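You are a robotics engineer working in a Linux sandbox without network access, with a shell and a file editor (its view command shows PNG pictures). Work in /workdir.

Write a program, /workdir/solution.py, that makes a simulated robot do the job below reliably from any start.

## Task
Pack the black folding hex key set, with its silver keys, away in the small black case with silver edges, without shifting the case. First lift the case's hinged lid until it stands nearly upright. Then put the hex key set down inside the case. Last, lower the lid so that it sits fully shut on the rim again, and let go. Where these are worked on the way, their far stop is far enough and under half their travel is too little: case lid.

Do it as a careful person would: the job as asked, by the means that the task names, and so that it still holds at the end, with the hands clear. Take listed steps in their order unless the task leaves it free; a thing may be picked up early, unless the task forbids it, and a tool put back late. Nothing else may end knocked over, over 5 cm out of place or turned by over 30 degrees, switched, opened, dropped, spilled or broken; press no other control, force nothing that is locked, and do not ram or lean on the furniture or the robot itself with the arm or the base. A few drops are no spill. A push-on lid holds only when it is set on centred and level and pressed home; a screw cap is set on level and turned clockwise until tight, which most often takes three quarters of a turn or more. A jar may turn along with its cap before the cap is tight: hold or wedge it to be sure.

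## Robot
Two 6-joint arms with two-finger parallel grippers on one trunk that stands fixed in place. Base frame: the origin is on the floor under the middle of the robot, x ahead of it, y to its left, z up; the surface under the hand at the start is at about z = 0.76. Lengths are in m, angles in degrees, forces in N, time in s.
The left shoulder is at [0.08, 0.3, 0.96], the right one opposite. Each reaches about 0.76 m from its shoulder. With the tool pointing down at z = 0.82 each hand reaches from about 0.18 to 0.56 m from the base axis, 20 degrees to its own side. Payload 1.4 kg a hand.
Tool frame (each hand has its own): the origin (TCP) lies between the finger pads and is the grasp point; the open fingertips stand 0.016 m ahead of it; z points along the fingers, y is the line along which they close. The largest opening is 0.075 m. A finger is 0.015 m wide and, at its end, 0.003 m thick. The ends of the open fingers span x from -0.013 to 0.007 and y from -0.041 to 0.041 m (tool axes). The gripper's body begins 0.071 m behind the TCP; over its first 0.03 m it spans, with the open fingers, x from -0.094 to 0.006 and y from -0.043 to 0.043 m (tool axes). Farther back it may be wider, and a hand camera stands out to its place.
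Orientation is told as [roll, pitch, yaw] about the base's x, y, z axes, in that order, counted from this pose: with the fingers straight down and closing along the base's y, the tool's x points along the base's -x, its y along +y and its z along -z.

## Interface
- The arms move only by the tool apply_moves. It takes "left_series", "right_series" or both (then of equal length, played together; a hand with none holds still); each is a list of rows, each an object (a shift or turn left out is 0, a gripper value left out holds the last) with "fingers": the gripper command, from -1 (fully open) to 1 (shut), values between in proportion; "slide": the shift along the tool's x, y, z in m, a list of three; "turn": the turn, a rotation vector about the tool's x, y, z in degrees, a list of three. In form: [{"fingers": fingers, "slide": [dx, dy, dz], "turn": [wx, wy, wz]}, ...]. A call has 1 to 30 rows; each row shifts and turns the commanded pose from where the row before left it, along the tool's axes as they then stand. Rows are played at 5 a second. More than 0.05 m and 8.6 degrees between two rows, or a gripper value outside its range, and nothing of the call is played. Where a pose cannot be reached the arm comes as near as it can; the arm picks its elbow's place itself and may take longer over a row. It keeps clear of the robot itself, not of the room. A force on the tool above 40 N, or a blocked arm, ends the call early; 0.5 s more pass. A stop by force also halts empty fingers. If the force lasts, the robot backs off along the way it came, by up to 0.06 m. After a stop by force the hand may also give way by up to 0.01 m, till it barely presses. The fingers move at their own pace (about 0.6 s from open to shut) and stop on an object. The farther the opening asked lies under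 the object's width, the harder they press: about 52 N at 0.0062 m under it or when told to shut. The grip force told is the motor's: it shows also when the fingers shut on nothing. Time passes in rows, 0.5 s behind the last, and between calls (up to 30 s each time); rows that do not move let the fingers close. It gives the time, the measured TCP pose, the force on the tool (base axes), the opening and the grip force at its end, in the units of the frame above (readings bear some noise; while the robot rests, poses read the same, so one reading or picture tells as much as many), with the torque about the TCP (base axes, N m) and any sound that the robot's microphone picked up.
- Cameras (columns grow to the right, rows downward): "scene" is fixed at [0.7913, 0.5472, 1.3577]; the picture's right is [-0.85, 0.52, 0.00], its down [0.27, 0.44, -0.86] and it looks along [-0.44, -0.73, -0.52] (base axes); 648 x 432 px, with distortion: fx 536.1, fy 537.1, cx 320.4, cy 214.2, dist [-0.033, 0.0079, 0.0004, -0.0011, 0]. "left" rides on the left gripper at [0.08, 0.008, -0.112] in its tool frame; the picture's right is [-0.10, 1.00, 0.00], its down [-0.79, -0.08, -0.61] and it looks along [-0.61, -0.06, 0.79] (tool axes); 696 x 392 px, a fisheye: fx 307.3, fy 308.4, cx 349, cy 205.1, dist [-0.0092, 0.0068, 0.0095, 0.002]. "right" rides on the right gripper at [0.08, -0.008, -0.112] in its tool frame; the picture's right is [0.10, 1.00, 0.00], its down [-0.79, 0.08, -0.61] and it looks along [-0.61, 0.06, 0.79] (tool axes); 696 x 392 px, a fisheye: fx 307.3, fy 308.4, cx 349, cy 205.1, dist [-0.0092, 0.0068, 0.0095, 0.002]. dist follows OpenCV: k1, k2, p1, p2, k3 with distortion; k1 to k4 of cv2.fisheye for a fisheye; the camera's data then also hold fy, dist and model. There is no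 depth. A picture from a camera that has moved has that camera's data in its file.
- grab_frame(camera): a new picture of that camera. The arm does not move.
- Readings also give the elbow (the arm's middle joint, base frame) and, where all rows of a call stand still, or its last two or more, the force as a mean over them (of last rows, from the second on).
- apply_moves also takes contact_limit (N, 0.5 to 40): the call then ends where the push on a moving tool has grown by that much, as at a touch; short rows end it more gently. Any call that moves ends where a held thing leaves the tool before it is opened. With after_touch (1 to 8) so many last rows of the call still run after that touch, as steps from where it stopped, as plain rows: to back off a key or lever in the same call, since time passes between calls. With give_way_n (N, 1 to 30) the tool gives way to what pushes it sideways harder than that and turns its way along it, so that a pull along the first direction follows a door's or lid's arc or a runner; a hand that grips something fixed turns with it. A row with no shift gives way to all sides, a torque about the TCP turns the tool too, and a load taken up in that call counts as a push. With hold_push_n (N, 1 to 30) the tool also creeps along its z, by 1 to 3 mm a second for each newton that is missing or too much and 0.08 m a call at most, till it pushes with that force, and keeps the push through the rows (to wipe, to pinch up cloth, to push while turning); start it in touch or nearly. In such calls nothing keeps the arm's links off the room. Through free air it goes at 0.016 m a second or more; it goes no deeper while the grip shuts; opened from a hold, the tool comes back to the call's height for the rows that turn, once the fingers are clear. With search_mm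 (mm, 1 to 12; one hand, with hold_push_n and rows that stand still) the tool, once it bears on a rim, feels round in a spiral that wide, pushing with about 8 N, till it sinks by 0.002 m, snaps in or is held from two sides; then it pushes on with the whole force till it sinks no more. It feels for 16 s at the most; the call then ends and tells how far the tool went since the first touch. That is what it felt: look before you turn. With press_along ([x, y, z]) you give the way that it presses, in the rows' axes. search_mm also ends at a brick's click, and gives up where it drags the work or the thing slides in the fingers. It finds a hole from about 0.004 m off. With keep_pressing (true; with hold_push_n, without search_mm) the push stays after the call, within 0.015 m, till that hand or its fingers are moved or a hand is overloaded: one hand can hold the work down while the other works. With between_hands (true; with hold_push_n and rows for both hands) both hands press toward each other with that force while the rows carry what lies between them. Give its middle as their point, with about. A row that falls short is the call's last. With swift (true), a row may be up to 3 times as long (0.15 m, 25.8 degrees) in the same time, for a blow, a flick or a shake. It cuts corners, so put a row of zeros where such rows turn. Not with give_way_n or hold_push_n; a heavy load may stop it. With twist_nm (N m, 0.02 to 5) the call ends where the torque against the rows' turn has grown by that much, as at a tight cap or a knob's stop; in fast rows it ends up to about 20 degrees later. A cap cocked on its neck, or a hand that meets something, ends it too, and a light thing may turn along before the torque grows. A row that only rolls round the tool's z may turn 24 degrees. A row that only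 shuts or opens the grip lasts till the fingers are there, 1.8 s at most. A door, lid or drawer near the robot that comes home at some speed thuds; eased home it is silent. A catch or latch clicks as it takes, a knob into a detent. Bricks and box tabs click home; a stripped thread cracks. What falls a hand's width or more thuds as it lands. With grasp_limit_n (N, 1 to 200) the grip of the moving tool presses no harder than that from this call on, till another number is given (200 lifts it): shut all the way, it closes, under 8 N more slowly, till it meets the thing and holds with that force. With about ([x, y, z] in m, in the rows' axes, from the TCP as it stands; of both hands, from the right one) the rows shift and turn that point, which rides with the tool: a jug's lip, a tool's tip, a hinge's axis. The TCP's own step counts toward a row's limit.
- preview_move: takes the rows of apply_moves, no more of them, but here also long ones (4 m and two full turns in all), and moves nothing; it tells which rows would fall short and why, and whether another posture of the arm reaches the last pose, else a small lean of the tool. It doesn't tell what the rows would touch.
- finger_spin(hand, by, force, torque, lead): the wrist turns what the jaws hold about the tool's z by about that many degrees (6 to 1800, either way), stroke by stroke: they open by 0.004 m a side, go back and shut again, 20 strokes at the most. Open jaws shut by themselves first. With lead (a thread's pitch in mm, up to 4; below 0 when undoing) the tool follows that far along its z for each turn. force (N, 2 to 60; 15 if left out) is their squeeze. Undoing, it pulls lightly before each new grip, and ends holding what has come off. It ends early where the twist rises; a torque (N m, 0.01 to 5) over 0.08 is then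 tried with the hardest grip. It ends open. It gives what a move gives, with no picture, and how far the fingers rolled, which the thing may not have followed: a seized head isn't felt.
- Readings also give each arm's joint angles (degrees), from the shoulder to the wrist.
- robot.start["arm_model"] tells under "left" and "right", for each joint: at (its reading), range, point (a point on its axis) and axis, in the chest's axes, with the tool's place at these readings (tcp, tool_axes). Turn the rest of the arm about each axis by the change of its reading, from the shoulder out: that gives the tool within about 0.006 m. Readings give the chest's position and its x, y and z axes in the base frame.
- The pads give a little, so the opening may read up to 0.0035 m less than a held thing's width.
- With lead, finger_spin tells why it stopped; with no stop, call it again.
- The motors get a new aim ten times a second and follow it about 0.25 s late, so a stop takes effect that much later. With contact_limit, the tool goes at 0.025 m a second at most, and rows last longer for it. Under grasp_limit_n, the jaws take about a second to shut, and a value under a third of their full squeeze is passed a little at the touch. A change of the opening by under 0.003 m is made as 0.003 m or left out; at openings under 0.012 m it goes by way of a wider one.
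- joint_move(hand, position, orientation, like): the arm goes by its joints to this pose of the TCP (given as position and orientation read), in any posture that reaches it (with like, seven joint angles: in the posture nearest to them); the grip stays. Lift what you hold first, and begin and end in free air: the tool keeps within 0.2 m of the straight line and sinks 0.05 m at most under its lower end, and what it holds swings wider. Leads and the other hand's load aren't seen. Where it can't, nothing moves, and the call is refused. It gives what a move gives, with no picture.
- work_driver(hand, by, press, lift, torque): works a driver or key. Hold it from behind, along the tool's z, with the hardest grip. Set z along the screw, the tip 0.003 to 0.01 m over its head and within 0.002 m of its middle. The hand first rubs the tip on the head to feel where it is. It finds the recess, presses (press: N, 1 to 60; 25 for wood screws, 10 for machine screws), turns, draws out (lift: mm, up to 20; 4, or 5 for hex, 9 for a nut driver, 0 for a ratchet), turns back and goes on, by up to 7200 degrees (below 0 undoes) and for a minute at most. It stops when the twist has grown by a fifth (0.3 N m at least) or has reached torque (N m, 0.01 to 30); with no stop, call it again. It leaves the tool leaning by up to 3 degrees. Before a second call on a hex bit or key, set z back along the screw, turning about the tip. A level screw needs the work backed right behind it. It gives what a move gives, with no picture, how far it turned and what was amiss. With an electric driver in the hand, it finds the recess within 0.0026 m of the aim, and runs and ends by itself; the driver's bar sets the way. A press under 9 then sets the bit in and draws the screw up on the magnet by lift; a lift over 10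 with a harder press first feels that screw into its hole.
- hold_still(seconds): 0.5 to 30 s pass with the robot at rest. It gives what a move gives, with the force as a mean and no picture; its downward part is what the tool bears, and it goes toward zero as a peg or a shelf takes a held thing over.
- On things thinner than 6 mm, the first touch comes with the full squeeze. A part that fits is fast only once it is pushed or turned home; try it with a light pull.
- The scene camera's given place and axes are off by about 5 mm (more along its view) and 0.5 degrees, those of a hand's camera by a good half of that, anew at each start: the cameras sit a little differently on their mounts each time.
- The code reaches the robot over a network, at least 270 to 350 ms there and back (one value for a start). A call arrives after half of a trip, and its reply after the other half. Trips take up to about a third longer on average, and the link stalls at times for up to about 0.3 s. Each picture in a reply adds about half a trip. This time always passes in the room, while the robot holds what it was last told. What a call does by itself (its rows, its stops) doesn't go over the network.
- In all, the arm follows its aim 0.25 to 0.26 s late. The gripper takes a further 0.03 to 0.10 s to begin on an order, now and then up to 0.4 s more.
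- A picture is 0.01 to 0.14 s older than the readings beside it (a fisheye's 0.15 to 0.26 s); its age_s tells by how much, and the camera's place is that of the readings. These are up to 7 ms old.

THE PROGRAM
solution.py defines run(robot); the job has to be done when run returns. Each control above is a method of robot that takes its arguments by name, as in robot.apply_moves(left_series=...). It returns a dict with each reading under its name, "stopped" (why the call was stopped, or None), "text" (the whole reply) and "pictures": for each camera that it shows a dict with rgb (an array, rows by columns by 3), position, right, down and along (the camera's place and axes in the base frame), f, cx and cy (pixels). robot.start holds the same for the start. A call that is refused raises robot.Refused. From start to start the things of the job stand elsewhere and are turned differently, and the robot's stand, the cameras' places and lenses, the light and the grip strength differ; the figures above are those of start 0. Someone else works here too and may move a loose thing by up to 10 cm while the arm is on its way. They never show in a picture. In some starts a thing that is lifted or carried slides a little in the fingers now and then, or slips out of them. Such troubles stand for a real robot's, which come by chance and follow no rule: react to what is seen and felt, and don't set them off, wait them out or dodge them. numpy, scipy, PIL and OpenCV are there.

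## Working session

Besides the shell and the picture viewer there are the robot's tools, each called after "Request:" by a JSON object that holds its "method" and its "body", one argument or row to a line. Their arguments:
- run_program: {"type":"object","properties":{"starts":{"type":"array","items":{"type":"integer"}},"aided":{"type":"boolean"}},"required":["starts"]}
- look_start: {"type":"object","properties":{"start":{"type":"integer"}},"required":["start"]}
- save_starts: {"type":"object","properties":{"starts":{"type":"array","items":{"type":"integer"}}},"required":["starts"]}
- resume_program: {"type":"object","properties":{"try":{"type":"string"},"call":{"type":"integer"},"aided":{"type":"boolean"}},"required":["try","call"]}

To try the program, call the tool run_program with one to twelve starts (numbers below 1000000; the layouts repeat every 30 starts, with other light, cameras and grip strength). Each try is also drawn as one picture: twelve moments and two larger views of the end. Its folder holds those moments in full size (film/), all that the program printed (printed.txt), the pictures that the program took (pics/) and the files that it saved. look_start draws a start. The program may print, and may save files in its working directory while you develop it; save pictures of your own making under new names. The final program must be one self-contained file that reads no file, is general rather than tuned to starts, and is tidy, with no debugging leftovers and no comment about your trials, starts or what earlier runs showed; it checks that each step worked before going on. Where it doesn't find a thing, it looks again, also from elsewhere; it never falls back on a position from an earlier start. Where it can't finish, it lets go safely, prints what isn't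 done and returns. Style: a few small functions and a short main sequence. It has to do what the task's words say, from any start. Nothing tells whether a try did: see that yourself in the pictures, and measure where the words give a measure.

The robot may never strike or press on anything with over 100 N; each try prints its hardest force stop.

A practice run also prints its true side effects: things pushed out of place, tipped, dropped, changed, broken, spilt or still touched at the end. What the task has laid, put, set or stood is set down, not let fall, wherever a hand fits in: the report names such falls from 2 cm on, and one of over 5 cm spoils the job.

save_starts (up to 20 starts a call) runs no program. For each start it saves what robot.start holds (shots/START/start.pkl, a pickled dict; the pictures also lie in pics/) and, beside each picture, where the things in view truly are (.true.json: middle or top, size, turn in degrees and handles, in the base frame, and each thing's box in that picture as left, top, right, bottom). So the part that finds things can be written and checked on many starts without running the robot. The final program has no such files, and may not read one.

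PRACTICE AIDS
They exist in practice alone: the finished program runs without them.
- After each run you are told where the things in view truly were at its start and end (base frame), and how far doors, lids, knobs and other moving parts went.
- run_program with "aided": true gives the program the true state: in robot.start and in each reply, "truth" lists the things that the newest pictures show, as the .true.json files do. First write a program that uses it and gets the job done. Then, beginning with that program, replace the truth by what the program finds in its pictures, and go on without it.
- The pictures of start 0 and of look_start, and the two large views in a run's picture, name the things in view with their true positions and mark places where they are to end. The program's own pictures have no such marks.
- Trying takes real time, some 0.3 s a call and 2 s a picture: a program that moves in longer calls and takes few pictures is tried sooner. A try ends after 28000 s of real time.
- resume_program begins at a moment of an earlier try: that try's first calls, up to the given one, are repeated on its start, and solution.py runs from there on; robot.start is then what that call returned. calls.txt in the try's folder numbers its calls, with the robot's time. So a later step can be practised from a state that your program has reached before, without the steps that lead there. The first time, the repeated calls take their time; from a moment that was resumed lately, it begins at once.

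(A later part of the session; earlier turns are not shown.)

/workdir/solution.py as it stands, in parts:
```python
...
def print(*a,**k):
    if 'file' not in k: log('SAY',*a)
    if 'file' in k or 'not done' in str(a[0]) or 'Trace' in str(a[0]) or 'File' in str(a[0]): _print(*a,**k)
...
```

```bash
cd /workdir && cat dev/p3.py
```

```text
# ---------------------------------------------------------------- plans

OPEN, SHUT = 86.0, -3.0
PINCH_GAP, PICK_GAP, RELEASE_GAP = 0.034, 0.05, 0.039
RAISED = shift(0.04 * Z)
GRASPS = np.array([[-0.037, -55, -1, -22, -25], [0.037, 55, 1, 22, 25]])
PLACINGS = np.array([[-90, -50, -180, -0.03, -0.02], [270, 50, 180, 0.03, 0.02]])
NO_PLAN = 10
PINCH_FORCE = 4.5  # light enough for the tab to turn between the fingers


def clearance(case, points, angle):
    """How far points are from the case and its lid; negative inside them."""
    gaps = []
    for T, low, high in ((case.pose, 0, RIM), (case.pose @ hinged(angle), RIM, LID_TOP)):
        back = inv(T @ shift((low + high) / 2 * Z))[:3]
        d = np.abs(back[:, :3] @ points.reshape(-1, 3).T + back[:, 3:]) - np.c_[[*HALF, (high - low) / 2]]
        gaps.append(np.sqrt((over(d) ** 2).sum(0)) + np.minimum(d.max(0), 0))
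    return np.minimum(*gaps).reshape(points.shape[:-1])


def lift_needed(case, points, margin, outside):
    """How far points, in the open case's frame, must be raised to be reached straight from above with this margin."""
    u, v = np.abs(points[..., 0]) - HALF[0], points[..., 1]
    wall = np.maximum(u, np.abs(v) - HALF[1])
    level = np.where(wall < -0.004 - margin, FLOOR, np.where(wall < 0.002 + margin, RIM + margin, outside))
    lid = (u < 0.002 + margin) & (v > HINGE[1] - 0.08 * np.cos(np.radians(case.angle)) - margin) & (v < 0.06 + margin)
    return (np.where(lid, 0.172 + margin, level) - points[..., 2]).max(-1)


def over_case(case, points, margin):
    return (np.abs(place(inv(case.pose), points)[..., :2]) < HALF + margin).all(-1)


def stand_gap(points):
    return np.maximum(points[..., 0] - 0.215, points[..., 2] - 0.905)


def room(case, points):
    """How far points are from all that a travelling hand must keep clear of."""
    return np.minimum.reduce([clearance(case, points, case.angle), points[..., 2] - CLUTTER, stand_gap(points)])


def lowness(points):
    """A cost for hand points that come down among the other things on the top, or near the robot's stand."""
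    lowest = points[..., 2].min(-1)
    return sunk(lowest) + 2000 * over(TABLE + 0.02 - lowest) + 2000 * over(-stand_gap(points).min(-1))


def pointing(hand, target, heading, pitch, roll):
    """Tool axes for a heading that is counted from the line from the arm's base to the target."""
    way = target - hand.root
    return rot(Z, np.degrees(np.arctan2(way[1], way[0])) + heading) @ rot(Y, 90 + pitch) @ rot(Z, roll)


def plan_path(hand, goal, case):
    """Joint angles that lead to the goal through free air: the arm is raised on the way as little as will do."""
    lifts = grid((0, 4, 8, 12, 17, 23, 30, 40), (0, 0.7, 1.2, -0.5))
    raised = lifts[:, :1] * (np.outer(lifts[:, 1], [0, 0, 1, 0, 0, 0]) - [0, 1, 0, 0, 0, 0])
    corners = [hand.read + 0 * raised, hand.read + raised, goal + raised, goal + 0 * raised]
    paths = np.concatenate([np.linspace(a, b, n, axis=1) for a, b, n in zip(corners, corners[1:], (12, 30, 12))], 1)
    at = place(hand.pose(paths), hand.points())
    free = room(case, at)
    wanted = np.minimum(*(free[:, [i]] + 0.5 * norm(at - at[:, [i]], axis=-1) for i in (0, -1))).clip(max=0.035)
    best = (1000 * over(wanted - free - 0.002).max((1, 2)) + 5 * strain(paths[:, 11:-11]).max(1) + lifts[:, 0] / 4).argmin()
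    return [corner[best] for corner in corners[1:]] if best else [goal]


class Top:
    """The bench top as a picture shows it: where its wood is bare, but for the hex key set, and where it ends."""
    CELLS = grid(np.arange(200) * 0.004, np.arange(200) * 0.004 - 0.4, [TABLE])

    def __init__(self, pic, keys):
        red, warm = pic.planes
        plain = cv2.erode(red, np.ones((2, 2))) > 0.72 * cv2.medianBlur(red.astype(np.uint8), 21)
        bare = pic.shows(pic.wood * plain * (warm > 0.5 * np.quantile(warm, 0.97)), self.CELLS)
        own = pic.covered(self.CELLS, [(KEYS_MASK, keys.pose @ shift(0.005 * k)) for k in (X, -X, Y, -Y)])
        self.spaces = 0.004 * distance_transform_edt((bare | own).reshape(200, 200))
        inner = self.CELLS[self.spaces.ravel() > min(0.035, self.spaces.max() / 2)]
        self.edges = ConvexHull(np.r_[inner, [keys.place]][:, :2]).equations

    def space(self, points):
        """How far points are from anything but bare wood."""
        return map_coordinates(self.spaces, np.moveaxis((points - self.CELLS[0])[..., :2] / 0.004, -1, 0), order=1)

    def outside(self, points):
        """How far points are beyond the inner part of the top."""
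        return over((points[..., :2] @ self.edges[:, :2].T + self.edges[:, 2]).max(-1))


def plan_view(hand, thing, case, top, near):
    """Joint angles, close to those near, from which the hand's camera has the whole thing in view.

    An open lid is seen partly from its side, which tells its angle. What the hand holds is kept out of the way and over the top.
    """
    middle, points = thing.place + (thing.height + 0.0003 * thing.angle * (thing is case)) * Z, hand.points()
    best = 0.16 + thing.size * 0.75 + 0.0005 * thing.angle * (thing is case)

    def pose(x):
        R = pointing(hand, middle, *x[..., :3].T)
        sight = unit(np.sign(x[..., 4:]) * (hand.load is not None) * 0.55 * Y + [-0.29, 0, 0.96])
        return frame(R, middle - (R @ (hand.mount[:3, 3] + x[..., 3:4] * sight)[..., None])[..., 0])

    def cost(x):
        q, at = hand.joints(pose(x)), place(pose(x), points)
        sight = np.abs(unit(place(pose(x), hand.mount[:3, 3])[:, 0] - middle) @ (case.pose @ hinged(case.angle))[:3, :3])
        poor = 15 * (x[:, 3] - best) + (over(55 - x[:, 1]) / 20) ** 2 + 15 * over(sight[:, 2] - 0.8) * (thing is case)
        if hand.load is not None:
            poor += 80 * top.outside(pose(x)[:, :3, 3])
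        elif thing is case and len(case.angles) > 1:
            poor += 12 * over(0.5 - sight[:, 0])
        return strain(q) + 300 * over(0.04 - room(case, at).min(-1)) + poor + (norm(q - near, axis=1) / 70) ** 2

    return hand.joints(pose(cheapest(cost, [-60, 25, -100, best, -1], [60, 88, 100, best + 0.15, 1], 2000)[1]))


class LidWork:
    """A way to turn the lid: a point of the fingertips stays on a point of the lid, while the hand turns by a share of the lid's angle.

    The fingers pinch the tab by its sides, from the front or, to draw it, from behind the hinge; or, shut, they hook the tab
    from below, lift the lid's underside or push its top. The numbers are the hand's heading, pitch and roll, that share,
    which corner of the fingertips touches, and where along the lid or how far the fingers reach past the tab.
    """
    RANGES = {'pinch': ([-8, -30, 0, -0.5, -1, 0], [8, 88, 0, 1, 1, 0]),
              'draw': ([-8, -88, 0, -0.5, -1, 0], [8, -30, 0, 1, 1, 0.009]),
              'hook': ([-85, -5, -113, -0.3, -1, 0], [85, 60, 113, 0.7, 1, 0]),
              'lift': ([-85, -15, -113, -0.3, -1, -0.045], [85, 85, 113, 0.7, 1, 0.045]),
              'push': ([-85, 0, -113, -0.3, -1, -0.058], [85, 90, 113, 0.7, 1, 0.058])}
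    SPOTS = {'pinch': [-0.04, -0.04, 0.1105], 'draw': [-0.04, -0.04, 0.1105], 'hook': [-0.04, -0.04, 0.097],
             'lift': [0, -0.025, 0.088], 'push': [0, -0.024, 0.113]}
    OUTWARD = {'pinch': [0, -0.5, 0.7], 'hook': [0, -1, -0.2], 'lift': [0, -1, -0.3], 'push': [0, 0, 1.5]}

    def __init__(self, kind, hand, case, start, goal):
        self.kind, self.hand, self.case, self.start, self.goal = kind, hand, case, start, goal
        self.gap = PINCH_GAP if kind in ('pinch', 'draw') else 0
        self.cost, self.numbers = cheapest(self.costs, *self.RANGES[kind], 1000)
        self.numbers[4] = np.copysign(1, self.numbers[4])

    def adjust(self):
        """Fits the plan to the newest measure of the case."""
        self.start = self.case.angle
        self.cost, self.numbers = cheapest(self.costs, *around(self.numbers, *self.RANGES[self.kind]), 300)

    def contact(self, x):
        """The tool's axes at the start and the point of the fingertips."""
        if self.gap:
            R = rot(Z, self.case.yaw + x[..., 0]) @ rot(X, x[..., 1]) @ rot(Y, 180) @ rot(Z, np.where(x[..., 4] < 0, -90, 90))
            return R, [0.0045, 0, 0.013] - x[..., 5:] * Z
        return pointing(self.hand, self.case.place, *x[..., :3].T), np.where(x[..., 4:5] < 0, [-0.0055, 0, 0.0135], [0.0045, 0, 0.0135])

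    def pose(self, angle, away=0.0, x=None):
        """The tool's pose at an angle of the lid, drawn back from the contact by a distance.

        Pushing the lid toward the hinge would tip the light case: so a pinched tab is led a little outside its arc,
        and lifting fingers keep away from the upright lid's edge.
        """
        x = self.numbers if x is None else x
        (R, tip), lid = self.contact(x), self.case.pose @ hinged(angle)
        R = rot(-lid[:3, 0], x[..., 3] * (angle - self.start)) @ R
        slack = 0.0012 * min(abs(angle - self.start) / 6, 1) * (self.gap > 0 and angle > 15)
        inward = 0.008 * np.sin(np.radians(angle)) ** 2 * (self.kind == 'lift')
        spot = place(lid, self.SPOTS[self.kind] + x[..., 5:] * X * (self.gap == 0) + (inward - slack) * Y).reshape(x.shape[:-1] + (3,))
        back = unit(R @ [-1, 0, -0.3] if self.kind == 'draw' else lid[:3, :3] @ self.OUTWARD[self.kind] - R[..., 2])
        return frame(R, spot - (R @ tip[..., None])[..., 0] + away * back)

    def progress(self):
        """The lid's angle that goes with where the hand is."""
        angles = np.arange(-6, 95.0)
        return angles[np.argmin([norm((self.pose(a) - self.hand.pose())[:3, 3]) for a in angles])]

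    def costs(self, x):
        points, first, last = hand_points(self.gap), over(self.start), over(self.goal)
        wanted = np.minimum(0.12 * norm(points - self.contact(x)[1][..., None, :], axis=-1) - 0.004, 0.008)
        costs = []
        for angle, away in [(first, 0.04), (first, 0.02), (last, 0.035)] + [(a, 0) for a in np.linspace(first, last, 5)]:
            T = self.pose(angle, away, x)
            at, axes = place(T, points), (self.case.pose @ hinged(angle))[:3, :3].T @ T[:, :3, :3]
            clash = over(wanted - clearance(self.case, at, angle)).max(-1)
            costs.append(strain(self.hand.joints(T)) + lowness(at) + 2000 * clash + self.awkward(axes, x))
        return np.max(costs, 0) + 0.5 * np.mean(costs, 0) + 0.3 * x[:, 3] ** 2 + 0.3 * (x[:, 5] / 0.05) ** 2

    def awkward(self, axes, x):
        """How badly the tool's axes, given in the lid's frame, suit the contact."""
        if self.gap:
            corner = unit(axes[:, :, 0] + axes[:, :, 2]) @ unit(Y - Z)
            own = 20 * over(axes[:, 1, 2] - 0.1) + 100 * (0.009 - x[:, 5]) + (self.start > 20) if self.kind == 'draw' else 3 * (self.goal > 60)
            return 1 + own + 1.2 * (1 - corner) ** 2 + 100 * over(0.1 - corner) + 0.5 * (x[:, 0] / 8) ** 2
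        if self.kind == 'hook':
            return 2 + 10 * over(-axes[:, 2, 2] - 0.1) ** 2 + 10 * over(-axes[:, 2, 0] - 0.1) ** 2 + 3 * over(0.6 - axes[:, 1, 2])
        return (4 if self.kind == 'lift' else 2) * over(0.6 - axes[:, 2, 2] * (1 if self.kind == 'lift' else -1)) ** 2


def plan_lid(hands, case, goal, tried):
    """The first stroke of the easiest way to turn the lid to the goal in one or two; ways tried again and again give place."""
    def strokes(start, end):
        suits = {'pinch': end > 20, 'draw': start < end, 'hook': start < end < 60, 'lift': 15 < start < end, 'push': end < start}
        return [LidWork(kind, hand, case, start, end) for kind in suits if suits[kind] for hand in hands]

    half = 0.55 * goal + 0.45 * case.angle
    rest = min(work.cost for work in strokes(half, goal)) + 0.5
    works = [work for work in strokes(case.angle, goal) + strokes(case.angle, half) if work.cost < NO_PLAN]
    return min(works, default=None, key=lambda work: work.cost + rest * (work.goal != goal) + over(tried.count((work.kind, work.hand)) - 1))


def pick_gap(x):
    return PICK_GAP + 0.0009 * np.abs(x[..., 4]) - 0.0004 * np.abs(x[..., 3])


def grasp(x):
    """The tool as it holds the hex key set, its fingertips just clear of the top.

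    The numbers are the place along the set, the tilt toward an end and which way round the hand is; then its lean to one
    side and its twist, which the set follows as the fingers shut.
    """
    R = rot(Y, 180 + x[..., 1]) @ rot(Z, np.where(x[..., 2] < 0, 180, 0))
    tilt, lean = np.radians(np.abs(x[..., 1:2])), np.radians(np.abs(x[..., 3:4]))
    height = 0.0012 + 0.009 * np.cos(tilt) + 0.008 * np.sin(tilt) + (pick_gap(x)[..., None] / 2 + 0.002) * np.sin(lean)
    return frame(R, x[..., :1] * X + height * Z - R @ [-0.001, 0, 0.007])


def pick_pose(lying, x):
    return lying @ about(rot(Z, x[..., 4]) @ rot(X, x[..., 3]), KEYS_MIDDLE + x[..., :1] * X) @ grasp(x)


def backed(T, height):
    """The tool drawn back along its fingers till it stands so much higher."""
    return T @ shift(height / T[..., 2, 2:3] * Z)


def held(roll, x):
    """The pose of the hex key set in the tool's frame, once the fingers have shut on it."""
    return inv(grasp(x)) @ rolled(roll)


def grasp_cost(x):
    """A cost for grasps that are askew, and so may miss, or that bring the fingers or the gripper's body too near the top."""
    heights = place(pick_pose(np.eye(4), x), hand_points(pick_gap(x)))[..., 2]
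    body, askew = heights[..., FINGER_POINTS:].min(-1), (x[..., 3] / 7) ** 2 + over(np.abs(x[..., 3]) - 12) + (x[..., 4] / 8) ** 2
    return 2000 * (over(-heights.min(-1)) + over(0.012 - body)) + 60 * over(0.035 - body) + askew + 0.3 * (x[..., 0] / 0.035) ** 2


def pick_cost(hand, case, lying, x, height=0.05):
    """A cost for the way down to a grasp from this height, and up again with the set, past the case."""
    T = pick_pose(lying, x)
    way = np.stack([backed(T, share * height) for share in (0, 0.5, 1)])
    own = clearance(case, place(way[::2], hand_points(pick_gap(x))), case.angle).min((0, -1))
    carried = clearance(case, place(way @ inv(T) @ lying, KEYS_POINTS), case.angle).min(-1)
    tight = over(np.maximum(0.012 - own, np.minimum(carried[0], 0.012) - carried.min(0)))
    q = hand.joints(way[::2])
    stretched = 5 * (over(26 - q[..., 2]) / 14) ** 2  # a stretched arm cannot be led finely
    return (strain(q) + np.minimum(stretched, 5)).max(0) + 500 * tight + 5000 * over(tight - 0.009)


def placing(case, load, x):
    """The tool when the set is as deep in the case as it gets, the tool over the rim before that, and what it costs.

    The numbers are the set's heading, slope and roll, and where its middle is in the case. It must come to lie flat:
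    so it is not left leaning on a wall, and neither the rim nor a finger that lies under it sends it tumbling.
    """
    lying = frame(rot(Z, x[:, 0]) @ rot(Y, x[:, 1]) @ rot(X, x[:, 2]), x[:, 3:5] @ [X, Y]) @ shift(-KEYS_MIDDLE)
    T = lying @ inv(load)
    keys, own = place(lying, KEYS_POINTS), place(T, hand_points(RELEASE_GAP))
    alone = np.array([lift_needed(case, keys, margin, 0.2) for margin in (0.004, 0.008)])
    tight, easy = np.maximum(alone, [lift_needed(case, own, margin, 0.04) for margin in (0.003, 0.007)])
    lowest, askew = keys[np.arange(len(x)), keys[..., 2].argmin(1)], np.abs(np.sin(np.radians(x[:, 0])))
    fall, free_fall = tight - FLOOR - 0.01, tight + lowest[:, 2] - FLOOR
    space = HALF[0] - 0.004 + lowest[:, 0] * np.sign(lying[:, 0, 0] * x[:, 1])
    leaning = 200 * over(0.09 - space) + 8 * over(askew - 0.15) + 60 * over(askew - 0.33)
    tumbling = 5 * over(np.abs(T[:, 2, 1]) * np.hypot(x[:, 1], 20) + 110 * free_fall - 21)
    grazing = [200, 40] @ np.minimum(alone + lowest[:, 2] - FLOOR, 0.09) + 25 * np.minimum(easy - tight, 0.04)
    cost = 60 * fall + 40 * free_fall + 200 * over(fall - 0.04) + leaning + tumbling + grazing
    down, above = (case.pose @ shift(lift[:, None] * Z) @ T for lift in (tight, np.maximum(tight, RIM + 0.012 - lowest[:, 2])))
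    return down, above, cost + 0.4 * (x[:, 2] / 90) ** 2 + lowness(place(down, hand_points(RELEASE_GAP)[FINGER_POINTS:]))


def placing_cost(hand, case, load, x):
    down, above, cost = placing(case, load, x)
    return cost + np.maximum(strain(hand.joints(down)), strain(hand.joints(RAISED @ above)))


def best_hand(hands, cost, *bounds):
    """The least cost(hand, numbers), its numbers and its hand."""
    return min(((*cheapest(lambda x: cost(hand, x), *bounds), hand) for hand in hands), key=lambda plan: plan[0])


def plan_pick(hands, keys, case):
    """The cost, the numbers and the hand of the grasp from which the set can best be put into the case."""
    def cost(hand, x):
        return grasp_cost(x) + pick_cost(hand, case, keys.pose, x) + placing_cost(hand, case, held(keys.angle, x), x[:, 5:])

    return best_hand(hands, cost, *np.c_[GRASPS * [1, 1, 1, 1, 0], PLACINGS], 40000)


def plan_regrasp(hands, keys, case, top):
    """How to lay the set on a bare place from which it is best put into the case: the whole cost, the hand, the grasp and the place."""
    def lying(x):
        return frame(rot(Z, x[..., 7]), keys.place + x[..., 5:7] @ [X, Y])

    def packing(hand, x):
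        return grasp_cost(x) + placing_cost(hand, case, held(keys.angle, x), x[:, 5:])

    def moving(hand, x):
        free = top.space(place(lying(x), KEYS_POINTS)).min(-1)
        there = pick_cost(hand, case, lying(x), x[:, :5] * [1, 1, 1, 0, 0]) + pick_cost(second, case, lying(x), wanted)
        return grasp_cost(x) + pick_cost(hand, case, keys.pose, x) + there + 1000 * over(0.04 - free) + 30 * over(0.07 - free) + 5 * norm(x[:, 5:7], axis=1)

    last_cost, wanted, second = best_hand(hands, packing, *np.c_[GRASPS * [1, 0.8, 1, 0, 0], PLACINGS], 40000)
    first_cost, x, first = best_hand(hands, moving, *np.c_[GRASPS, np.outer([-1, 1], [0.25, 0.4, 180])], 30000)
    return first_cost + last_cost, first, x, lying(x)
```

```bash
cd /workdir && cat dev/p4.py; cat dev/d1.py; cat dev/build.py
```

```text
# ---------------------------------------------------------------- the job

LID_ANGLES = [0, 12, 25, 40, 55, 70, 84]
ROLLS = [0, 90, -90, 180]
WIDTHS = {roll: (0.015, 0.027) if roll % 180 else (0.027, 0.035) for roll in ROLLS}  # of the hex key set between the fingers
AWKWARD, HOPELESS = 16, 65  # costs of putting the set in: a better grasp is sought above the first, and needed above the second


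class Bench:
    """The two hands and the two things, with the ways to get about and to look for them."""

    def __init__(self, robot):
        self.robot, self.hands = robot, [Hand(robot, name) for name in ('left', 'right')]
        self.case = Thing('case', lambda T, a: [(BODY, T), (LID, T @ hinged(a))], 0.135, 0.055, 5)
        self.keys = Thing('hex key set', lambda T, a: [(KEYS, T @ rolled(a))], 0.05, 0.01, 0)
        self.top = None
        self.tried, self.alarms = [], 0  # in the present step: the strokes begun, and the close looks that failed
        self.released = False  # whether the hex key set has left the fingers over the case

    @property
    def carrier(self):
        return next((hand for hand in self.hands if hand.load is not None), None)

    def steer(self, hand, goal):
        if norm(hand.aim - goal) > 0.1:
            for corner in [goal] if self.case.place is None else plan_path(hand, goal, self.case):
                hand.jump(corner)

    def park(self, but=None):
        for hand in self.hands:
            if hand is not but:
                self.steer(hand, PARKED)

    def travel(self, hand, goal):
        """Takes a hand to joint angles, once the other one is out of the way."""
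        self.park(but=hand)
        self.steer(hand, goal)

    def hiding(self, thing, margin=0.004):
        """What stands in the way of a look at a thing."""
        if thing is self.case:
            return []
        parts = ((0, RIM, 0), (RIM - margin, LID_TOP, self.case.angle))
        return [([slab(HIDDEN, (low, high + margin), margin)], self.case.pose @ hinged(angle)) for low, high, angle in parts]

    def scene(self):
        self.park(but=self.carrier)
        return Picture(self.robot.grab_frame(camera='scene')['pictures']['scene'])

    def views(self):
        """Pictures to search, with their doubt and mask: of the whole scene, then of the hands' cameras from several places."""
        yield self.scene(), 0.5, self.carrier.mask() if self.carrier else []
        for shoulder, elbow, pitch in ((-5, 95, 45), (20, 65, 50)):
            for heading in (45, 20):
                for hand in self.hands:
                    self.travel(hand, np.array([-hand.side * heading, shoulder, elbow, pitch, 0, 0]))
                    yield hand.picture(), 3, hand.mask()

    def spot(self, thing, pic, doubt, mask):
        """Searches one picture for a thing."""
        score, x = max((thing.search(pic, angle, doubt, mask + self.hiding(thing, 0.012)) for angle in thing.angles), key=lambda result: result[0])
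        if score < (0.55 if thing is self.case else 0.68):
            return False
        thing.place, thing.yaw, thing.angle, thing.only_spotted = x[:3], x[3], x[7], True
        return True

    def find(self, thing):
        if not any(self.spot(thing, *view) for view in self.views()):
            raise NotFound(f'the {thing.name} was not found')

    def measure(self, hand, thing, near):
        """Takes a hand's camera to a thing and gives the score of that look."""
        if hand.load is None and near is not None:
            hand.grip(WIDE)
        self.travel(hand, plan_view(hand, thing, self.case, self.top, hand.read if near is None else hand.joints(near)))
        return hand.look(thing, 0.012, thing.angles if hand.load is None else [thing.angle], self.hiding(thing)) or 0

    def survey(self, hand, thing, near=None):
        """Measures a thing; if it has gone from its place, finds it anew and has the step start again."""
        yaw = thing.yaw
        if self.measure(hand, thing, near) < SEEN:
            if not self.spot(thing, hand.picture(), 2, hand.mask()):
                self.find(thing)
            raise Setback(f'the {thing.name} was not where it had been')
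        if abs(thing.yaw - yaw) > 90:
            raise Setback(f'the {thing.name} stands the other way round')

    def confirm(self, hand, thing):
        """Measures a thing once more from close by. Less is asked of such a look each time that it has sent the hand back."""
        score = hand.look(thing, 0.003, [thing.angle], self.hiding(thing))
        if score is not None and score < SEEN - 0.12 * self.alarms:
            self.alarms += 1
            raise Setback(f'the {thing.name} was not clearly seen from close by')

    def recover(self):
        """Notes a lost load, frees the fingers and draws the hands back from their work."""
        for hand in self.hands:
            if hand.load is not None:
                hand.note(self.robot.hold_still(seconds=1))
            if hand.load is not None and hand.gap < EMPTY:
                self.released = over_case(self.case, place(hand.pose() @ hand.load, KEYS_MIDDLE), 0.01)[0]
                hand.load, self.keys.angles = None, ROLLS
            if hand.load is None and EMPTY < hand.gap < PINCH_GAP - 0.003:
                hand.grip(PINCH_GAP)
            while hand.way_out:
                hand.move(hand.way_out.pop(), 0.01)


def find_things(bench):
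    """Finds both things, and notes where other things lie that must not be taken for the hex key set later."""
    case, keys = bench.case, bench.keys
    bench.find(case)
    bench.find(keys)
    pic, both = bench.scene(), bench.hiding(keys, 0.012) + [(KEYS_MASK, keys.pose @ shift(0.012 * k)) for k in (X, -X, Y, -Y)]
    bench.top = Top(pic, keys)
    keys.may_be = lambda at: on_top(at) & ~over_case(case, at, 0.01) & (pic.covered(at, both) | ~pic.shows(pic.wood == 0, at))
    return True


def swing(work):
    """Carries the lid along its arc in steps, each one aimed a little beyond where the hand has got to."""
    case, hand = work.case, work.hand
    for _ in range(int(abs(work.goal - case.angle) / 6) + 5):
        angle = case.angle + np.clip(work.goal - case.angle, -6, 6)
        hand.way_out = [work.pose(angle, 0.035)]
        hand.move(work.pose(angle), 0.003)
        case.angle = over(work.progress())
        if abs(work.goal - case.angle) < 1.5:
            return


def turn_lid(bench, goal, tolerance):
    """Turns the lid toward the goal in one stroke; tells whether it is then seen to be there."""
    case = bench.case
    work = plan_lid(bench.hands, case, goal, bench.tried)
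    if work is None:
        bench.find(case)
        raise Setback('the lid is out of reach')
    hand, tolerance = work.hand, tolerance * (1 + 0.15 * len(bench.tried))
    bench.tried.append((work.kind, hand))
    bench.survey(hand, case, work.pose(case.angle))
    if abs(case.angle - work.start) > 10:
        return abs(case.angle - over(goal)) < tolerance
    work = LidWork(work.kind, hand, case, case.angle, work.goal)
    if work.cost > NO_PLAN:
        raise Setback('the lid is out of reach')
    hand.grip(work.gap)
    bench.travel(hand, hand.joints(work.pose(case.angle, 0.04)))
    hand.way_out = [hand.pose()]
    for away in (0.025, 0.013):
        hand.move(work.pose(case.angle, away))
        bench.confirm(hand, case)
        work.adjust()
    hand.move(work.pose(case.angle, 0.007), 0.004, tries=2)
    hand.move(work.pose(case.angle, -0.003 if work.kind == 'draw' else -0.001), 0.003)
    case.angles = LID_ANGLES
    if work.gap:
        hand.grip(0, force=PINCH_FORCE)
        if not 0.016 < hand.gap < 0.024:
            raise Setback('the fingers missed the tab')
    swing(work)
    bench.recover()
    bench.survey(hand, case)
    return abs(case.angle - over(goal)) < tolerance


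def take_keys(bench, hand, x):
    """Takes the hex key set up with this grasp."""
    case, keys = bench.case, bench.keys

    def above(height):
        return backed(pick_pose(keys.pose, x), height)

    if strain(hand.joints(above(0.01))) > NO_PLAN or pick_cost(hand, case, keys.pose, x) > 1.7 * NO_PLAN:
        raise Setback('the hex key set is out of reach')
    beside_case = clearance(case, place(keys.pose, KEYS_POINTS), case.angle).min() < 0.03
    hand.grip(pick_gap(x))
    bench.travel(hand, hand.joints(above(0.1 if beside_case and pick_cost(hand, case, keys.pose, x, 0.1) < NO_PLAN else 0.05)))
    hand.way_out = [hand.pose()]
    for height in (0.04, 0.025, 0):
        bench.confirm(hand, keys)
        hand.move(above(height), 0.004, tries=2 if height else 4)
    hand.grip(0)
    rolls = [roll for roll, (low, high) in WIDTHS.items() if low < hand.gap < high]
    if keys.angle not in rolls:
        hand.grip(pick_gap(x))
        keys.angles, keys.only_spotted = rolls or ROLLS, True
        raise Setback('the fingers did not shut on the hex key set as it was seen')
    hand.load, hand.rest, keys.place = held(keys.angle, x), hand.pose(), None
    bench.recover()


def lay_back(bench):
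    """Sets what a hand holds down on the top, at its resting place."""
    if hand := bench.carrier:
        bench.travel(hand, hand.joints(backed(hand.rest, 0.045)))
        hand.way_out = [hand.pose()]
        hand.move(hand.rest, 0.004, tries=3)
        hand.grip(PICK_GAP)
        hand.load = None
        bench.recover()


def lay_handy(bench, cost_now):
    """Moves the hex key set to a bare place from which it goes much better into the case; tells whether there was one."""
    case, keys = bench.case, bench.keys
    cost, hand, x, lying = plan_regrasp(bench.hands, keys, case, Top(bench.scene(), keys))
    if cost > 0.6 * cost_now:
        return False
    bench.survey(hand, keys, pick_pose(keys.pose, x))
    lying[2, 3] = keys.place[2]
    take_keys(bench, hand, x)
    hand.rest = lying @ grasp(x)
    lay_back(bench)
    return True


def pick_keys(bench):
    """Takes the hex key set up with the hand and the grasp that suit the case best; or first lays it more handily."""
    case, keys = bench.case, bench.keys
    if keys.place is None:
        bench.find(keys)
    cost, x, hand = plan_pick(bench.hands, keys, case)
    if cost < AWKWARD or not lay_handy(bench, cost):
        bench.survey(hand, keys, pick_pose(keys.pose, x))
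        take_keys(bench, hand, plan_pick([hand], keys, case)[1])


def lower_keys(bench, hand):
    """Lowers the held set as deep into the case as the hand gets, and lets go."""
    case = bench.case

    def plan(bounds):
        hand.look_at_load()
        cost, x = cheapest(lambda x: placing_cost(hand, case, hand.load, x), *bounds, 10000)
        down, above, _ = placing(case, hand.load, x[None])
        if cost > HOPELESS or strain(hand.joints(np.r_[down, above])).max() > NO_PLAN:
            bench.recover()
            lay_back(bench)
            raise Setback('the set cannot be put in as it is held')
        return x, down[0], above[0]

    x, down, above = plan(PLACINGS)
    bench.survey(hand, case, above)
    x, down, above = plan(PLACINGS)
    bench.travel(hand, hand.joints(RAISED @ above))
    for height in 0.035, 0.015, 0:
        hand.way_out = [RAISED @ above]
        hand.move(shift(height * Z) @ above, tries=2)
        bench.confirm(hand, case)
        x, down, above = plan(around(x, *PLACINGS))
    hand.way_out = [RAISED @ above, above]
    for share in 0, 0.5, 1:
        hand.move(above + share * (down - above), 0.004, tries=2)
    hand.grip(RELEASE_GAP)
    hand.load, bench.keys.angles, bench.released = None, ROLLS, True
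    bench.recover()


def lies_outside(bench):
    """Whether the hex key set is seen on the top: in the whole scene, and then clearly from close by."""
    keys = bench.keys
    if not bench.spot(keys, *next(bench.views())):
        return False
    _, x, hand = plan_pick(bench.hands, keys, bench.case)
    return bench.measure(hand, keys, pick_pose(keys.pose, x)) > 0.58


def put_keys(bench):
    """Does the next thing toward having the hex key set in the case; tells whether it is in."""
    if bench.released:
        bench.released = not lies_outside(bench)
        return bench.released
    if bench.case.angle < OPEN - 12:
        lay_back(bench)
        turn_lid(bench, OPEN, 6)
    elif bench.carrier:
        lower_keys(bench, bench.carrier)
    else:
        pick_keys(bench)
    return False


def clear_hands(bench):
    lay_back(bench)
    bench.park()
    return True


def attempt(bench, task, tries, step, *arguments):
    """Repeats a step until it has been seen to work; tells whether it has."""
    bench.tried, bench.alarms = [], 0
    while tries:
        tries -= 1
        try:
            bench.recover()
            if step(bench, *arguments):
                return True
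        except Setback as setback:
            print(f'{task}: {setback}')
            if isinstance(setback, NotFound):
                tries //= 3
    return False


STEPS = [('finding the things', 6, find_things), ('opening the lid', 10, turn_lid, OPEN, 6),
         ('putting the hex key set in', 30, put_keys), ('shutting the lid', 10, turn_lid, SHUT, 2.5)]


def run(robot):
    bench, steps = Bench(robot), list(STEPS)
    while steps and attempt(bench, *steps[0]):
        steps.pop(0)
    if not attempt(bench, 'clearing the hands', 5, clear_hands):
        steps.append(('clearing the hands',))
    if steps:
        print('not done:', ', '.join(step[0] for step in steps))

# ======== debugging wrapper
import pickle, time, traceback
np.set_printoptions(suppress=True,linewidth=200,formatter={'float':lambda v:f'{v:.1f}'})
VIEWS=[];LAST={};FIRST={};LOG=open('log.txt','w')
def log(*a):
    print(f"[{LAST.get('n',0)}]",*a,file=LOG,flush=True)
def draw(pic,scene,size=400,gamma=0.6,span=3,text=''):
    e=Outline(pic,scene)
    if len(e.plane)<2:
        im=cv2.resize(pic.data['rgb'][:,:,::-1].copy(),(size,size));cv2.putText(im,text,(4,14),0,0.5,(255,255,0),1);return im
    uv,normal=e.pixels(scene);off,clear=e.offsets(uv,normal,span)
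    m=(uv.min(0)+uv.max(0))/2;S=min(size*0.75/np.ptp(uv,axis=0).max(),5)
    M=np.array([[S,0,size/2-m[0]*S],[0,S,size/2-m[1]*S]])
    im=cv2.warpAffine(pic.data['rgb'][:,:,::-1].copy(),M,(size,size),flags=cv2.INTER_CUBIC)
    im=(255*(im/255.)**gamma).astype(np.uint8)
    for a,o,c in zip(uv*S+M[:,2],off,clear): cv2.circle(im,tuple(int(round(v)) for v in a),1,(0,255,0) if c>0.5 and abs(o)<1.2 else (255,0,0),-1)
    cv2.putText(im,text,(4,14),0,0.5,(255,255,0),1)
    return im
def sheet():
    ims=list(VIEWS)
    while len(ims)%6: ims.append(ims[0]*0)
    cv2.imwrite('views.png',np.vstack([np.hstack(ims[i:i+6]) for i in range(0,len(ims),6)]))
def tr(n): return LAST.get('truth',{}).get(n)
def state():
    c,l,k=tr('instrument case'),tr('case lid'),tr('folding hex key set')
    if not c or not l: return ''
    f=FIRST.setdefault('c',c)
    s=f"lid {l['now']:.0f} case {((np.array(c['centre'])-f['centre'])*1000@rot(Z,f['yaw']))} y{c['yaw']-f['yaw']:.0f}"
    if k: s+=f" hex {((np.array(k['centre'])-c['centre'])*1000@rot(Z,c['yaw']))+[0,0,45]} y{(k['yaw']-c['yaw']+180)%360-180:.0f} t{k['tilt']}"
    return s
class Spy:
    def __init__(self,robot): self.r=robot;self.start=robot.start;self.Refused=robot.Refused
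    def __getattr__(self,n):
        def f(**k):
            try: r=getattr(self.r,n)(**k)
            except self.Refused as e: LAST['n']=LAST.get('n',0)+1;log('REFUSED',n,e);raise
            LAST['n']=LAST.get('n',0)+1
            if 'truth' in r: LAST.setdefault('truth',{}).update({t['name']:t for t in r['truth']})
            if n!='grab_frame': LAST['reply']=r
            else: LAST['pic']=r['pictures'][k['camera']]
            if r.get('stopped'): log('STOP',r['stopped'])
            if 'short' in r.get('text','') or 'sound' in r.get('text','').lower(): log('TEXT',[l for l in r['text'].split('\n') if 'short' in l or 'sound' in l.lower()])
            return r
        return f
_best_fit=best_fit;FITS=[]
def best_fit(pic,model,*a,**k):
    r=_best_fit(pic,model,*a,**k);FITS.append((r[0],r[1],pic,model(r[1]),a[0]));return r
def shown(tag):
    if not FITS: log(tag,'out of view',state());return
    q,x,pic,model,prior=max(FITS,key=lambda f:f[0]);others=sorted((round(f[0],2) for f in FITS),reverse=True)[1:2];FITS.clear()
    VIEWS.append(draw(pic,model,320,text=f"{LAST['n']} {tag} {q:.2f}"))
    d=(x-prior)*([1e3]*3+[1]*(len(x)-3))
    log(tag,f'q{q:.2f}',d,f'a{x[-1]:.1f}' if len(x)==8 else '',state())
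def wrap(cls,name,after):
    old=getattr(cls,name)
    def new(self,*a,**k):
        r=old(self,*a,**k);after(self,r,*a,**k);return r
    setattr(cls,name,new)
LOOKS=[];_look=Hand.look
def _keep(h,t,d,angles,others=()):
    rec=dict(hand={k:np.copy(v) if isinstance(v,np.ndarray) else v for k,v in vars(h).items() if k not in('robot','way_out')},thing=(t.name,t.place.copy(),t.yaw,t.angle),doubt=d,angles=list(angles),others=[T for _,T in others])
    r=_look(h,t,d,angles,others);rec.update(n=LAST['n'],data={k:v for k,v in LAST['pic'].items() if k!='rgb'},truth=dict(LAST.get('truth',{})),score=r,after=(t.place.copy(),t.yaw,t.angle));LOOKS.append(rec);return r
Hand.look=_keep
wrap(Hand,'look',lambda h,r,t,d,*a,**k:shown(f'{h.name[0]} {t.name[:4]} {d*1000:.0f}'))
wrap(Hand,'look_at_load',lambda h,r:shown(f'{h.name[0]} load'))
wrap(Hand,'grip',lambda h,r,g,**k:log(h.name[0],'grip',g,k,'->',h.gap,state()))
wrap(Hand,'move',lambda h,r,T,*a,**k:log('  move',(h.pose()-T)[:3,3]*1000,f'{h.gap*1000:.1f}',np.array(LAST['reply'][h.name+'_force']),state()))
wrap(Bench,'travel',lambda b,r,h,q:log(h.name[0],'travel',q.round(),(h.read-q).round(1),f'OUT {b.top.outside(h.pose()[:3,3])*1e3:.0f}' if h.load is not None else ''))
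def _searched(t,r,pic,angle,doubt,mask):
    log('search',t.name,angle,f'q{r[0]:.2f}',None if r[1] is None else r[1]*[1e3,1e3,1e3,1,1,1,1,1])
    if r[1] is not None: VIEWS.append(draw(pic,t.model(lambda v:about(rot(v),pic.eye),mask)(r[1]),320,text=f"{LAST['n']} search {r[0]:.2f}"))
wrap(Thing,'search',_searched)
_plan_lid=plan_lid
def plan_lid(*a):
    w=_plan_lid(*a)
    if w: log('plan',w.kind,w.hand.name,f'{w.cost:.1f}',w.goal,w.numbers*[1,1,1,1,1,1e3])
    return w
_plan_pick=plan_pick
def plan_pick(h,k,c):
    r=_plan_pick(h,k,c);log('pickplan',r[2].name,f'{r[0]:.1f}',r[1]*[1e3,1,1,1,1,1,1,1,1e3,1e3]);return r
_plan_regrasp=plan_regrasp
def plan_regrasp(*a):
    r=_plan_regrasp(*a);log('regrasp',f'{r[0]:.1f}',r[1].name,r[2]*[1e3,1,1,1,1,1e3,1e3,1]);return r
_placing=placing
def placing(case,load,x):
    r=_placing(case,load,x)
    if len(x)==1:
        L=inv(case.pose)@r[0][0]@load;s=f"{x[0]*[1,1,1,1e3,1e3]} low {place(L,KEYS_POINTS)[:,2].min()*1e3:.0f} mid {place(L,KEYS_MIDDLE)[0]*1e3}"
        if LAST.get('pl')!=s: log('placing',s);LAST['pl']=s
    return r
JL=[]
def _jl(kind):
    def f(h,r,*a,**k): JL.append((h.name,kind,h.aim.copy(),h.read.copy(),np.array(a[0][-1] if kind=='f' else a[0]),np.r_[LAST['reply'][h.name+'_force'],LAST['reply'][h.name+'_wrist_torque']],h.gap,h.load is not None))
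    return f
wrap(Hand,'follow',_jl('f'));wrap(Hand,'jump',_jl('j'))
_print=print
def print(*a,**k):
    if 'file' not in k: log('SAY',*a)
    if 'file' in k or 'not done' in str(a[0]) or 'Trace' in str(a[0]) or 'File' in str(a[0]): _print(*a,**k)
_run=run
def run(robot):
    try: _run(Spy(robot))
    except Exception: print(traceback.format_exc()[-600:])
    log('end',state());sheet();pickle.dump(JL,open('joints.pkl','wb'));pickle.dump(LOOKS,open('looks.pkl','wb'))
import sys,re
out=''
for f in sys.argv[1:]:
    out+=re.sub(r'^from (vis|models|find|arm|plan|core) import \*\n','',open('/workdir/dev/'+f+'.py').read(),flags=re.M)+'\n'
open('/workdir/solution.py','w').write(out)
```

```bash
cd /workdir && export OMP_NUM_THREADS=1 OPENBLAS_NUM_THREADS=1 && python3 dev/build.py p1 p2 p3 p4 && python3 - <<'E'
import ast,re,collections
src=open('solution.py').read()
t=ast.parse(src)
names=collections.Counter(n.id for n in ast.walk(t) if isinstance(n,ast.Name) and isinstance(n.ctx,ast.Load))
attrs=collections.Counter(n.attr for n in ast.walk(t) if isinstance(n,ast.Attribute) and isinstance(n.ctx,ast.Load))
for n in ast.walk(t):
    if isinstance(n,(ast.FunctionDef,ast.ClassDef)) and not names[n.name] and not attrs[n.name]: print('unused def',n.name)
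    if isinstance(n,ast.Name) and isinstance(n.ctx,ast.Store) and not names[n.id]: print('unused name',n.id,n.lineno)
    if isinstance(n,ast.Attribute) and isinstance(n.ctx,ast.Store) and not attrs[n.attr]: print('unused attr',n.attr,n.lineno)
for f in ast.walk(t):
    if isinstance(f,ast.FunctionDef):
        used={n.id for n in ast.walk(f) if isinstance(n,ast.Name) and isinstance(n.ctx,ast.Load)}
        for a in f.args.args:
            if a.arg not in used and a.arg!='self': print('unused arg',f.name,a.arg)
        for n in ast.walk(f):
            if isinstance(n,ast.Name) and isinstance(n.ctx,ast.Store) and n.id not in used and n.id!='_': print('unused local',f.name,n.id)
print(len(src.split('\n')),max(map(len,src.split('\n'))))
E
cat runs/030_start82/log.txt | head -60
```

```text
unused def run
unused def __init__
unused def __init__
unused def __init__
unused def __init__
unused def __init__
unused def __init__
unused def __init__
unused def __init__
unused name _ 245
unused name CELLS 640
unused name RANGES 693
unused name SPOTS 698
unused name OUTWARD 700
unused name _ 1002
unused name _ 1144
unused name _ 564
unused name _ 1115
unused name _ 520
unused name _ 172
unused name _ 172
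unused name _ 174
unused name _ 174
unused name _ 178
unused name _ 178
unused name _ 191
unused name _ 334
unused name _ 173
unused name _ 173
unused name _ 195
unused name _ 182
unused name _ 182
unused name _ 182
1198 156
[3] search case 0 q0.95 [438.9 -160.5 760.0 210.8 0.1 0.3 -0.2 0.0]
[4] search hex key set 0 q0.89 [513.8 -46.7 759.9 45.8 0.0 -0.0 -0.0 0.0]
[5] plan pinch left 1.6 47.300000000000004 [0.1 50.4 0.0 0.0 -1.0 0.0]
[5] l grip 0.075 {} -> 0.075 lid -0 case [0.0 0.0 0.0] y0 hex [-128.0 -53.8 10.0] y-165 t0
[6] l travel [-49.0 28.0 75.0 23.0 -7.0 11.0] [-0.0 -0.4 0.6 -0.2 0.5 -0.5] 
[8] l case 12 q0.93 [-5.2 1.8 1.9 0.1 1.0 0.1 1.3 0.0] a0.0 lid -0 case [0.0 0.0 0.0] y0 hex [-128.0 -53.8 10.0] y-165 t0
[9] l grip 0.034 {} -> 0.0336 lid -0 case [0.0 0.0 0.0] y0 hex [-128.0 -53.8 10.0] y-165 t0
[10] l travel [-43.0 24.0 89.0 1.0 -13.0 9.0] [0.1 1.2 -0.4 0.6 0.1 0.5] 
[11]   move [-1.5 0.7 -1.2] 33.6 [-3.4 3.8 -0.2] lid -0 case [0.0 0.0 0.0] y0 hex [-128.0 -53.8 10.0] y-165 t0
[13] l case 3 q0.89 [-0.7 -2.6 -0.2 0.0 0.2 0.2 0.2 0.0] a0.0 lid -0 case [0.0 0.0 0.0] y0 hex [-128.0 -53.8 10.0] y-165 t0
[14]   move [-0.4 0.9 -0.8] 33.6 [-4.8 3.9 -1.1] lid -0 case [0.0 0.0 0.0] y0 hex [-128.0 -53.8 10.0] y-165 t0
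[16] l case 3 q0.86 [0.6 0.5 0.4 0.1 -0.1 -0.1 0.1 0.0] a0.0 lid -0 case [0.0 0.0 0.0] y0 hex [-128.0 -53.8 10.0] y-165 t0
[18]   move [0.3 -0.2 -0.2] 33.6 [-2.1 2.5 -1.2] lid -0 case [0.0 0.0 0.0] y0 hex [-128.0 -53.8 10.0] y-165 t0
[19]   move [0.6 0.4 2.1] 33.6 [-5.7 5.9 0.9] lid -0 case [-0.9 0.5 0.0] y-1 hex [-126.1 -56.5 10.0] y-164 t0
[20] l grip 0 {'force': 4.5} -> 0.0199 lid -0 case [-0.9 0.5 0.0] y-1 hex [-126.1 -56.5 10.0] y-164 t0
[21]   move [-0.0 2.3 -2.7] 19.9 [-2.2 0.9 -2.1] lid 2 case [-1.4 -0.3 0.0] y-1 hex [-125.6 -55.6 10.0] y-164 t0
[22]   move [-1.1 1.4 -1.8] 19.9 [1.9 -1.7 -2.3] lid 6 case [-1.4 -0.3 0.0] y-1 hex [-125.6 -55.6 10.0] y-164 t0
[23]   move [-1.5 2.1 -2.8] 19.9 [-3.0 4.0 -3.3] lid 9 case [-1.4 -0.3 0.0] y-1 hex [-125.6 -55.6 10.0] y-164 t0
[24]   move [-0.9 0.9 -2.7] 19.9 [-1.5 2.3 -3.2] lid 12 case [-1.4 -0.3 0.0] y-1 hex [-125.6 -55.6 10.0] y-164 t0
[25]   move [-0.1 0.5 -1.0] 19.9 [-0.6 2.1 -2.4] lid 18 case [-1.4 -0.3 0.0] y-1 hex [-125.6 -55.6 10.0] y-164 t0
[26]   move [-0.6 1.3 -2.7] 19.9 [-4.0 3.9 -1.2] lid 21 case [-1.4 -0.3 0.0] y-1 hex [-125.6 -55.6 10.0] y-164 t0
[27]   move [0.4 0.0 -1.4] 19.9 [-5.5 6.6 -1.6] lid 26 case [-0.9 0.5 0.0] y-1 hex [-126.1 -56.5 10.0] y-164 t0
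[28]   move [-0.3 -0.5 -0.1] 19.6 [-4.9 5.7 -1.9] lid 32 case [-1.4 -0.3 0.0] y-1 hex [-125.6 -55.6 10.0] y-164 t0
[29]   move [0.2 -0.6 0.7] 19.9 [-1.6 2.8 -1.0] lid 39 case [-1.4 -0.3 0.0] y-1 hex [-125.6 -55.6 10.0] y-164 t0
[30]   move [-0.3 -1.2 0.9] 19.9 [-8.3 8.2 -1.9] lid 45 case [-1.4 -0.3 0.0] y-1 hex [-125.6 -55.6 10.0] y-164 t0
[31] l grip 0.034 {} -> 0.0339 lid 46 case [-1.4 -0.3 0.0] y-1 hex [-125.6 -55.6 10.0] y-164 t0
[32]   move [2.8 -4.7 7.8] 33.9 [-2.6 1.7 -2.5] lid 46 case [-1.4 -0.3 0.0] y-1 hex [-125.6 -55.6 10.0] y-164 t0
[35] REFUSED joint_move it found no way there; nothing moved
[36] TEXT ['left hand out of reach, approached as far as the arm can: row 1 (row 1: the arm would meet the other arm; short by 0.009 m and 1.0 degrees)']
[36] SAY opening the lid: the arm fell short
[36] plan lift left 0.0 86.0 [-5.0 11.6 76.2 0.1 -1.0 1.1]
[37] l grip 0.075 {} -> 0.075 lid 46 case [-1.4 -0.3 0.0] y-1 hex [-125.6 -55.6 10.0] y-164 t0
[38] l travel [-42.0 14.0 100.0 9.0 -25.0 85.0] [-0.1 0.6 -0.4 -0.1 0.2 -0.3] 
[40] l case 12 q0.75 [3.2 3.3 -1.0 -0.5 -0.2 -0.4 -0.4 -23.0] a47.0 lid 46 case [-1.4 -0.3 0.0] y-1 hex [-125.6 -55.6 10.0] y-164 t0
[41] l grip 0 {} -> 0.0 lid 46 case [-1.4 -0.3 0.0] y-1 hex [-125.6 -55.6 10.0] y-164 t0
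[44] l travel [-44.0 35.0 115.0 -64.0 -5.0 -88.0] [0.2 -0.5 -0.1 -0.2 -0.4 0.2] 
[45]   move [-0.1 1.4 -3.5] 0.0 [-2.0 2.7 -0.3] lid 46 case [-1.4 -0.3 0.0] y-1 hex [-125.6 -55.6 10.0] y-164 t0
[47] l case 3 q0.74 [-2.2 -6.7 0.4 0.2 0.0 -0.0 1.1 0.2] a47.2 lid 46 case [-1.4 -0.3 0.0] y-1 hex [-125.6 -55.6 10.0] y-164 t0
[48]   move [-1.3 -0.7 -1.7] 0.0 [-1.7 1.6 3.1] lid 46 case [-1.4 -0.3 0.0] y-1 hex [-125.6 -55.6 10.0] y-164 t0
[50] l case 3 q0.77 [-0.6 0.4 0.7 -0.1 0.1 0.1 -0.1 -0.6] a46.5 lid 46 case [-1.4 -0.3 0.0] y-1 hex [-125.6 -55.6 10.0] y-164 t0
[51]   move [0.6 1.4 -0.3] 0.0 [-2.6 3.0 2.8] lid 46 case [-1.4 -0.3 0.0] y-1 hex [-125.6 -55.6 10.0] y-164 t0
[52]   move [-0.9 -0.2 -2.1] 0.0 [-2.3 4.2 2.2] lid 48 case [-1.4 -0.3 0.0] y-1 hex [-125.6 -55.6 10.0] y-164 t0
[53]   move [-0.1 2.3 -4.4] 0.0 [-0.4 2.6 -2.8] lid 49 case [-1.4 -0.3 0.0] y-1 hex [-125.6 -55.6 10.0] y-164 t0
[54]   move [0.7 -0.7 0.2] 0.0 [-2.4 2.4 1.1] lid 56 case [-1.4 -0.3 0.0] y-1 hex [-125.6 -55.6 10.0] y-164 t0
[55]   move [-0.4 0.4 -1.1] 0.0 [-2.8 4.1 2.0] lid 61 case [-0.9 0.5 0.0] y-1 hex [-126.1 -56.5 10.0] y-164 t0
[56]   move [0.2 1.2 -0.1] 0.0 [-3.4 3.2 2.1] lid 67 case [-1.4 -0.3 0.0] y-1 hex [-125.6 -55.6 10.0] y-164 t0
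[57]   move [0.2 -0.2 0.3] 0.0 [-0.9 2.8 0.4] lid 74 case [-1.4 -0.3 0.0] y-1 hex [-125.6 -55.6 10.0] y-164 t0
[58]   move [0.1 -0.6 0.8] 0.0 [-2.9 4.6 2.9] lid 80 case [-1.4 -0.3 0.0] y-1 hex [-125.6 -55.6 10.0] y-164 t0
[59]   move [0.8 -0.4 2.1] 0.0 [-2.7 3.5 0.6] lid 87 case [-1.4 -0.3 0.0] y-1 hex [-125.6 -55.6 10.0] y-164 t0
[60]   move [2.0 -0.9 3.8] 0.0 [3.4 -2.5 -2.6] lid 87 case [-1.4 -0.3 0.0] y-1 hex [-125.6 -55.6 10.0] y-164 t0
[63] l travel [-54.0 8.0 100.0 10.0 9.0 -84.0] [0.1 -0.6 0.4 -0.5 -0.5 0.5] 
[65] l case 12 q0.80 [4.5 1.1 0.1 -0.7 -0.1 -0.0 -0.2 3.2] a87.2 lid 87 case [-1.4 -0.3 0.0] y-1 hex [-125.6 -55.6 10.0] y-164 t0
[65] pickplan right 9.1 [-25.6 -7.5 1.0 -7.8 0.0 179.0 7.1 -10.7 3.7 3.4]
[65] r grip 0.075 {} -> 0.075 lid 87 case [-1.4 -0.3 0.0] y-1 hex [-125.6 -55.6 10.0] y-164 t0
[69] r travel [30.0 49.0 40.0 60.0 3.0 -12.0] [0.0 -0.6 -0.2 0.2 -0.4 0.3] 
[71] r hex  12 q0.56 [-8.0 -3.2 0.1 -0.7 -0.8 -0.1 -4.0 0.0] a0.0 lid 87 case [-1.4 -0.3 0.0] y-1 hex [-125.6 -55.6 10.0] y-164 t0
[71] pickplan right 8.6 [-29.1 -0.9 0.5 -7.0 0.0 179.6 1.6 -10.2 -3.6 2.5]
[72] r grip 0.0471868036600982 {} -> 0.047 lid 87 case [-1.4 -0.3 0.0] y-1 hex [-125.6 -55.6 10.0] y-164 t0
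[73] r travel [32.0 63.0 28.0 72.0 -7.0 -9.0] [-0.1 -0.6 0.6 -0.3 0.2 -0.2] 
[75] r hex  3 q0.54 [2.1 0.6 -0.4 -0.1 -0.1 0.3 -0.4 0.0] a0.0 lid 87 case [-1.4 -0.3 0.0] y-1 hex [-125.6 -55.6 10.0] y-164 t0
```

```bash
cd /workdir; ls runs | tail -30; ls runs/030_start89
```

```text
026_start85
026_start86
027_start61
027_start64
027_start69
027_start70
027_start72
027_start77
027_start85
027_start88
028_start58
028_start60
028_start62
028_start65
028_start66
028_start88
029_start62
029_start67
029_start73
029_start74
029_start76
029_start78
029_start79
029_start81
030_start58
030_start73
030_start82
030_start84
030_start87
030_start89
calls.txt
film
film.png
joints.pkl
log.txt
looks.pkl
pics
printed.txt
solution.py
views.png
```

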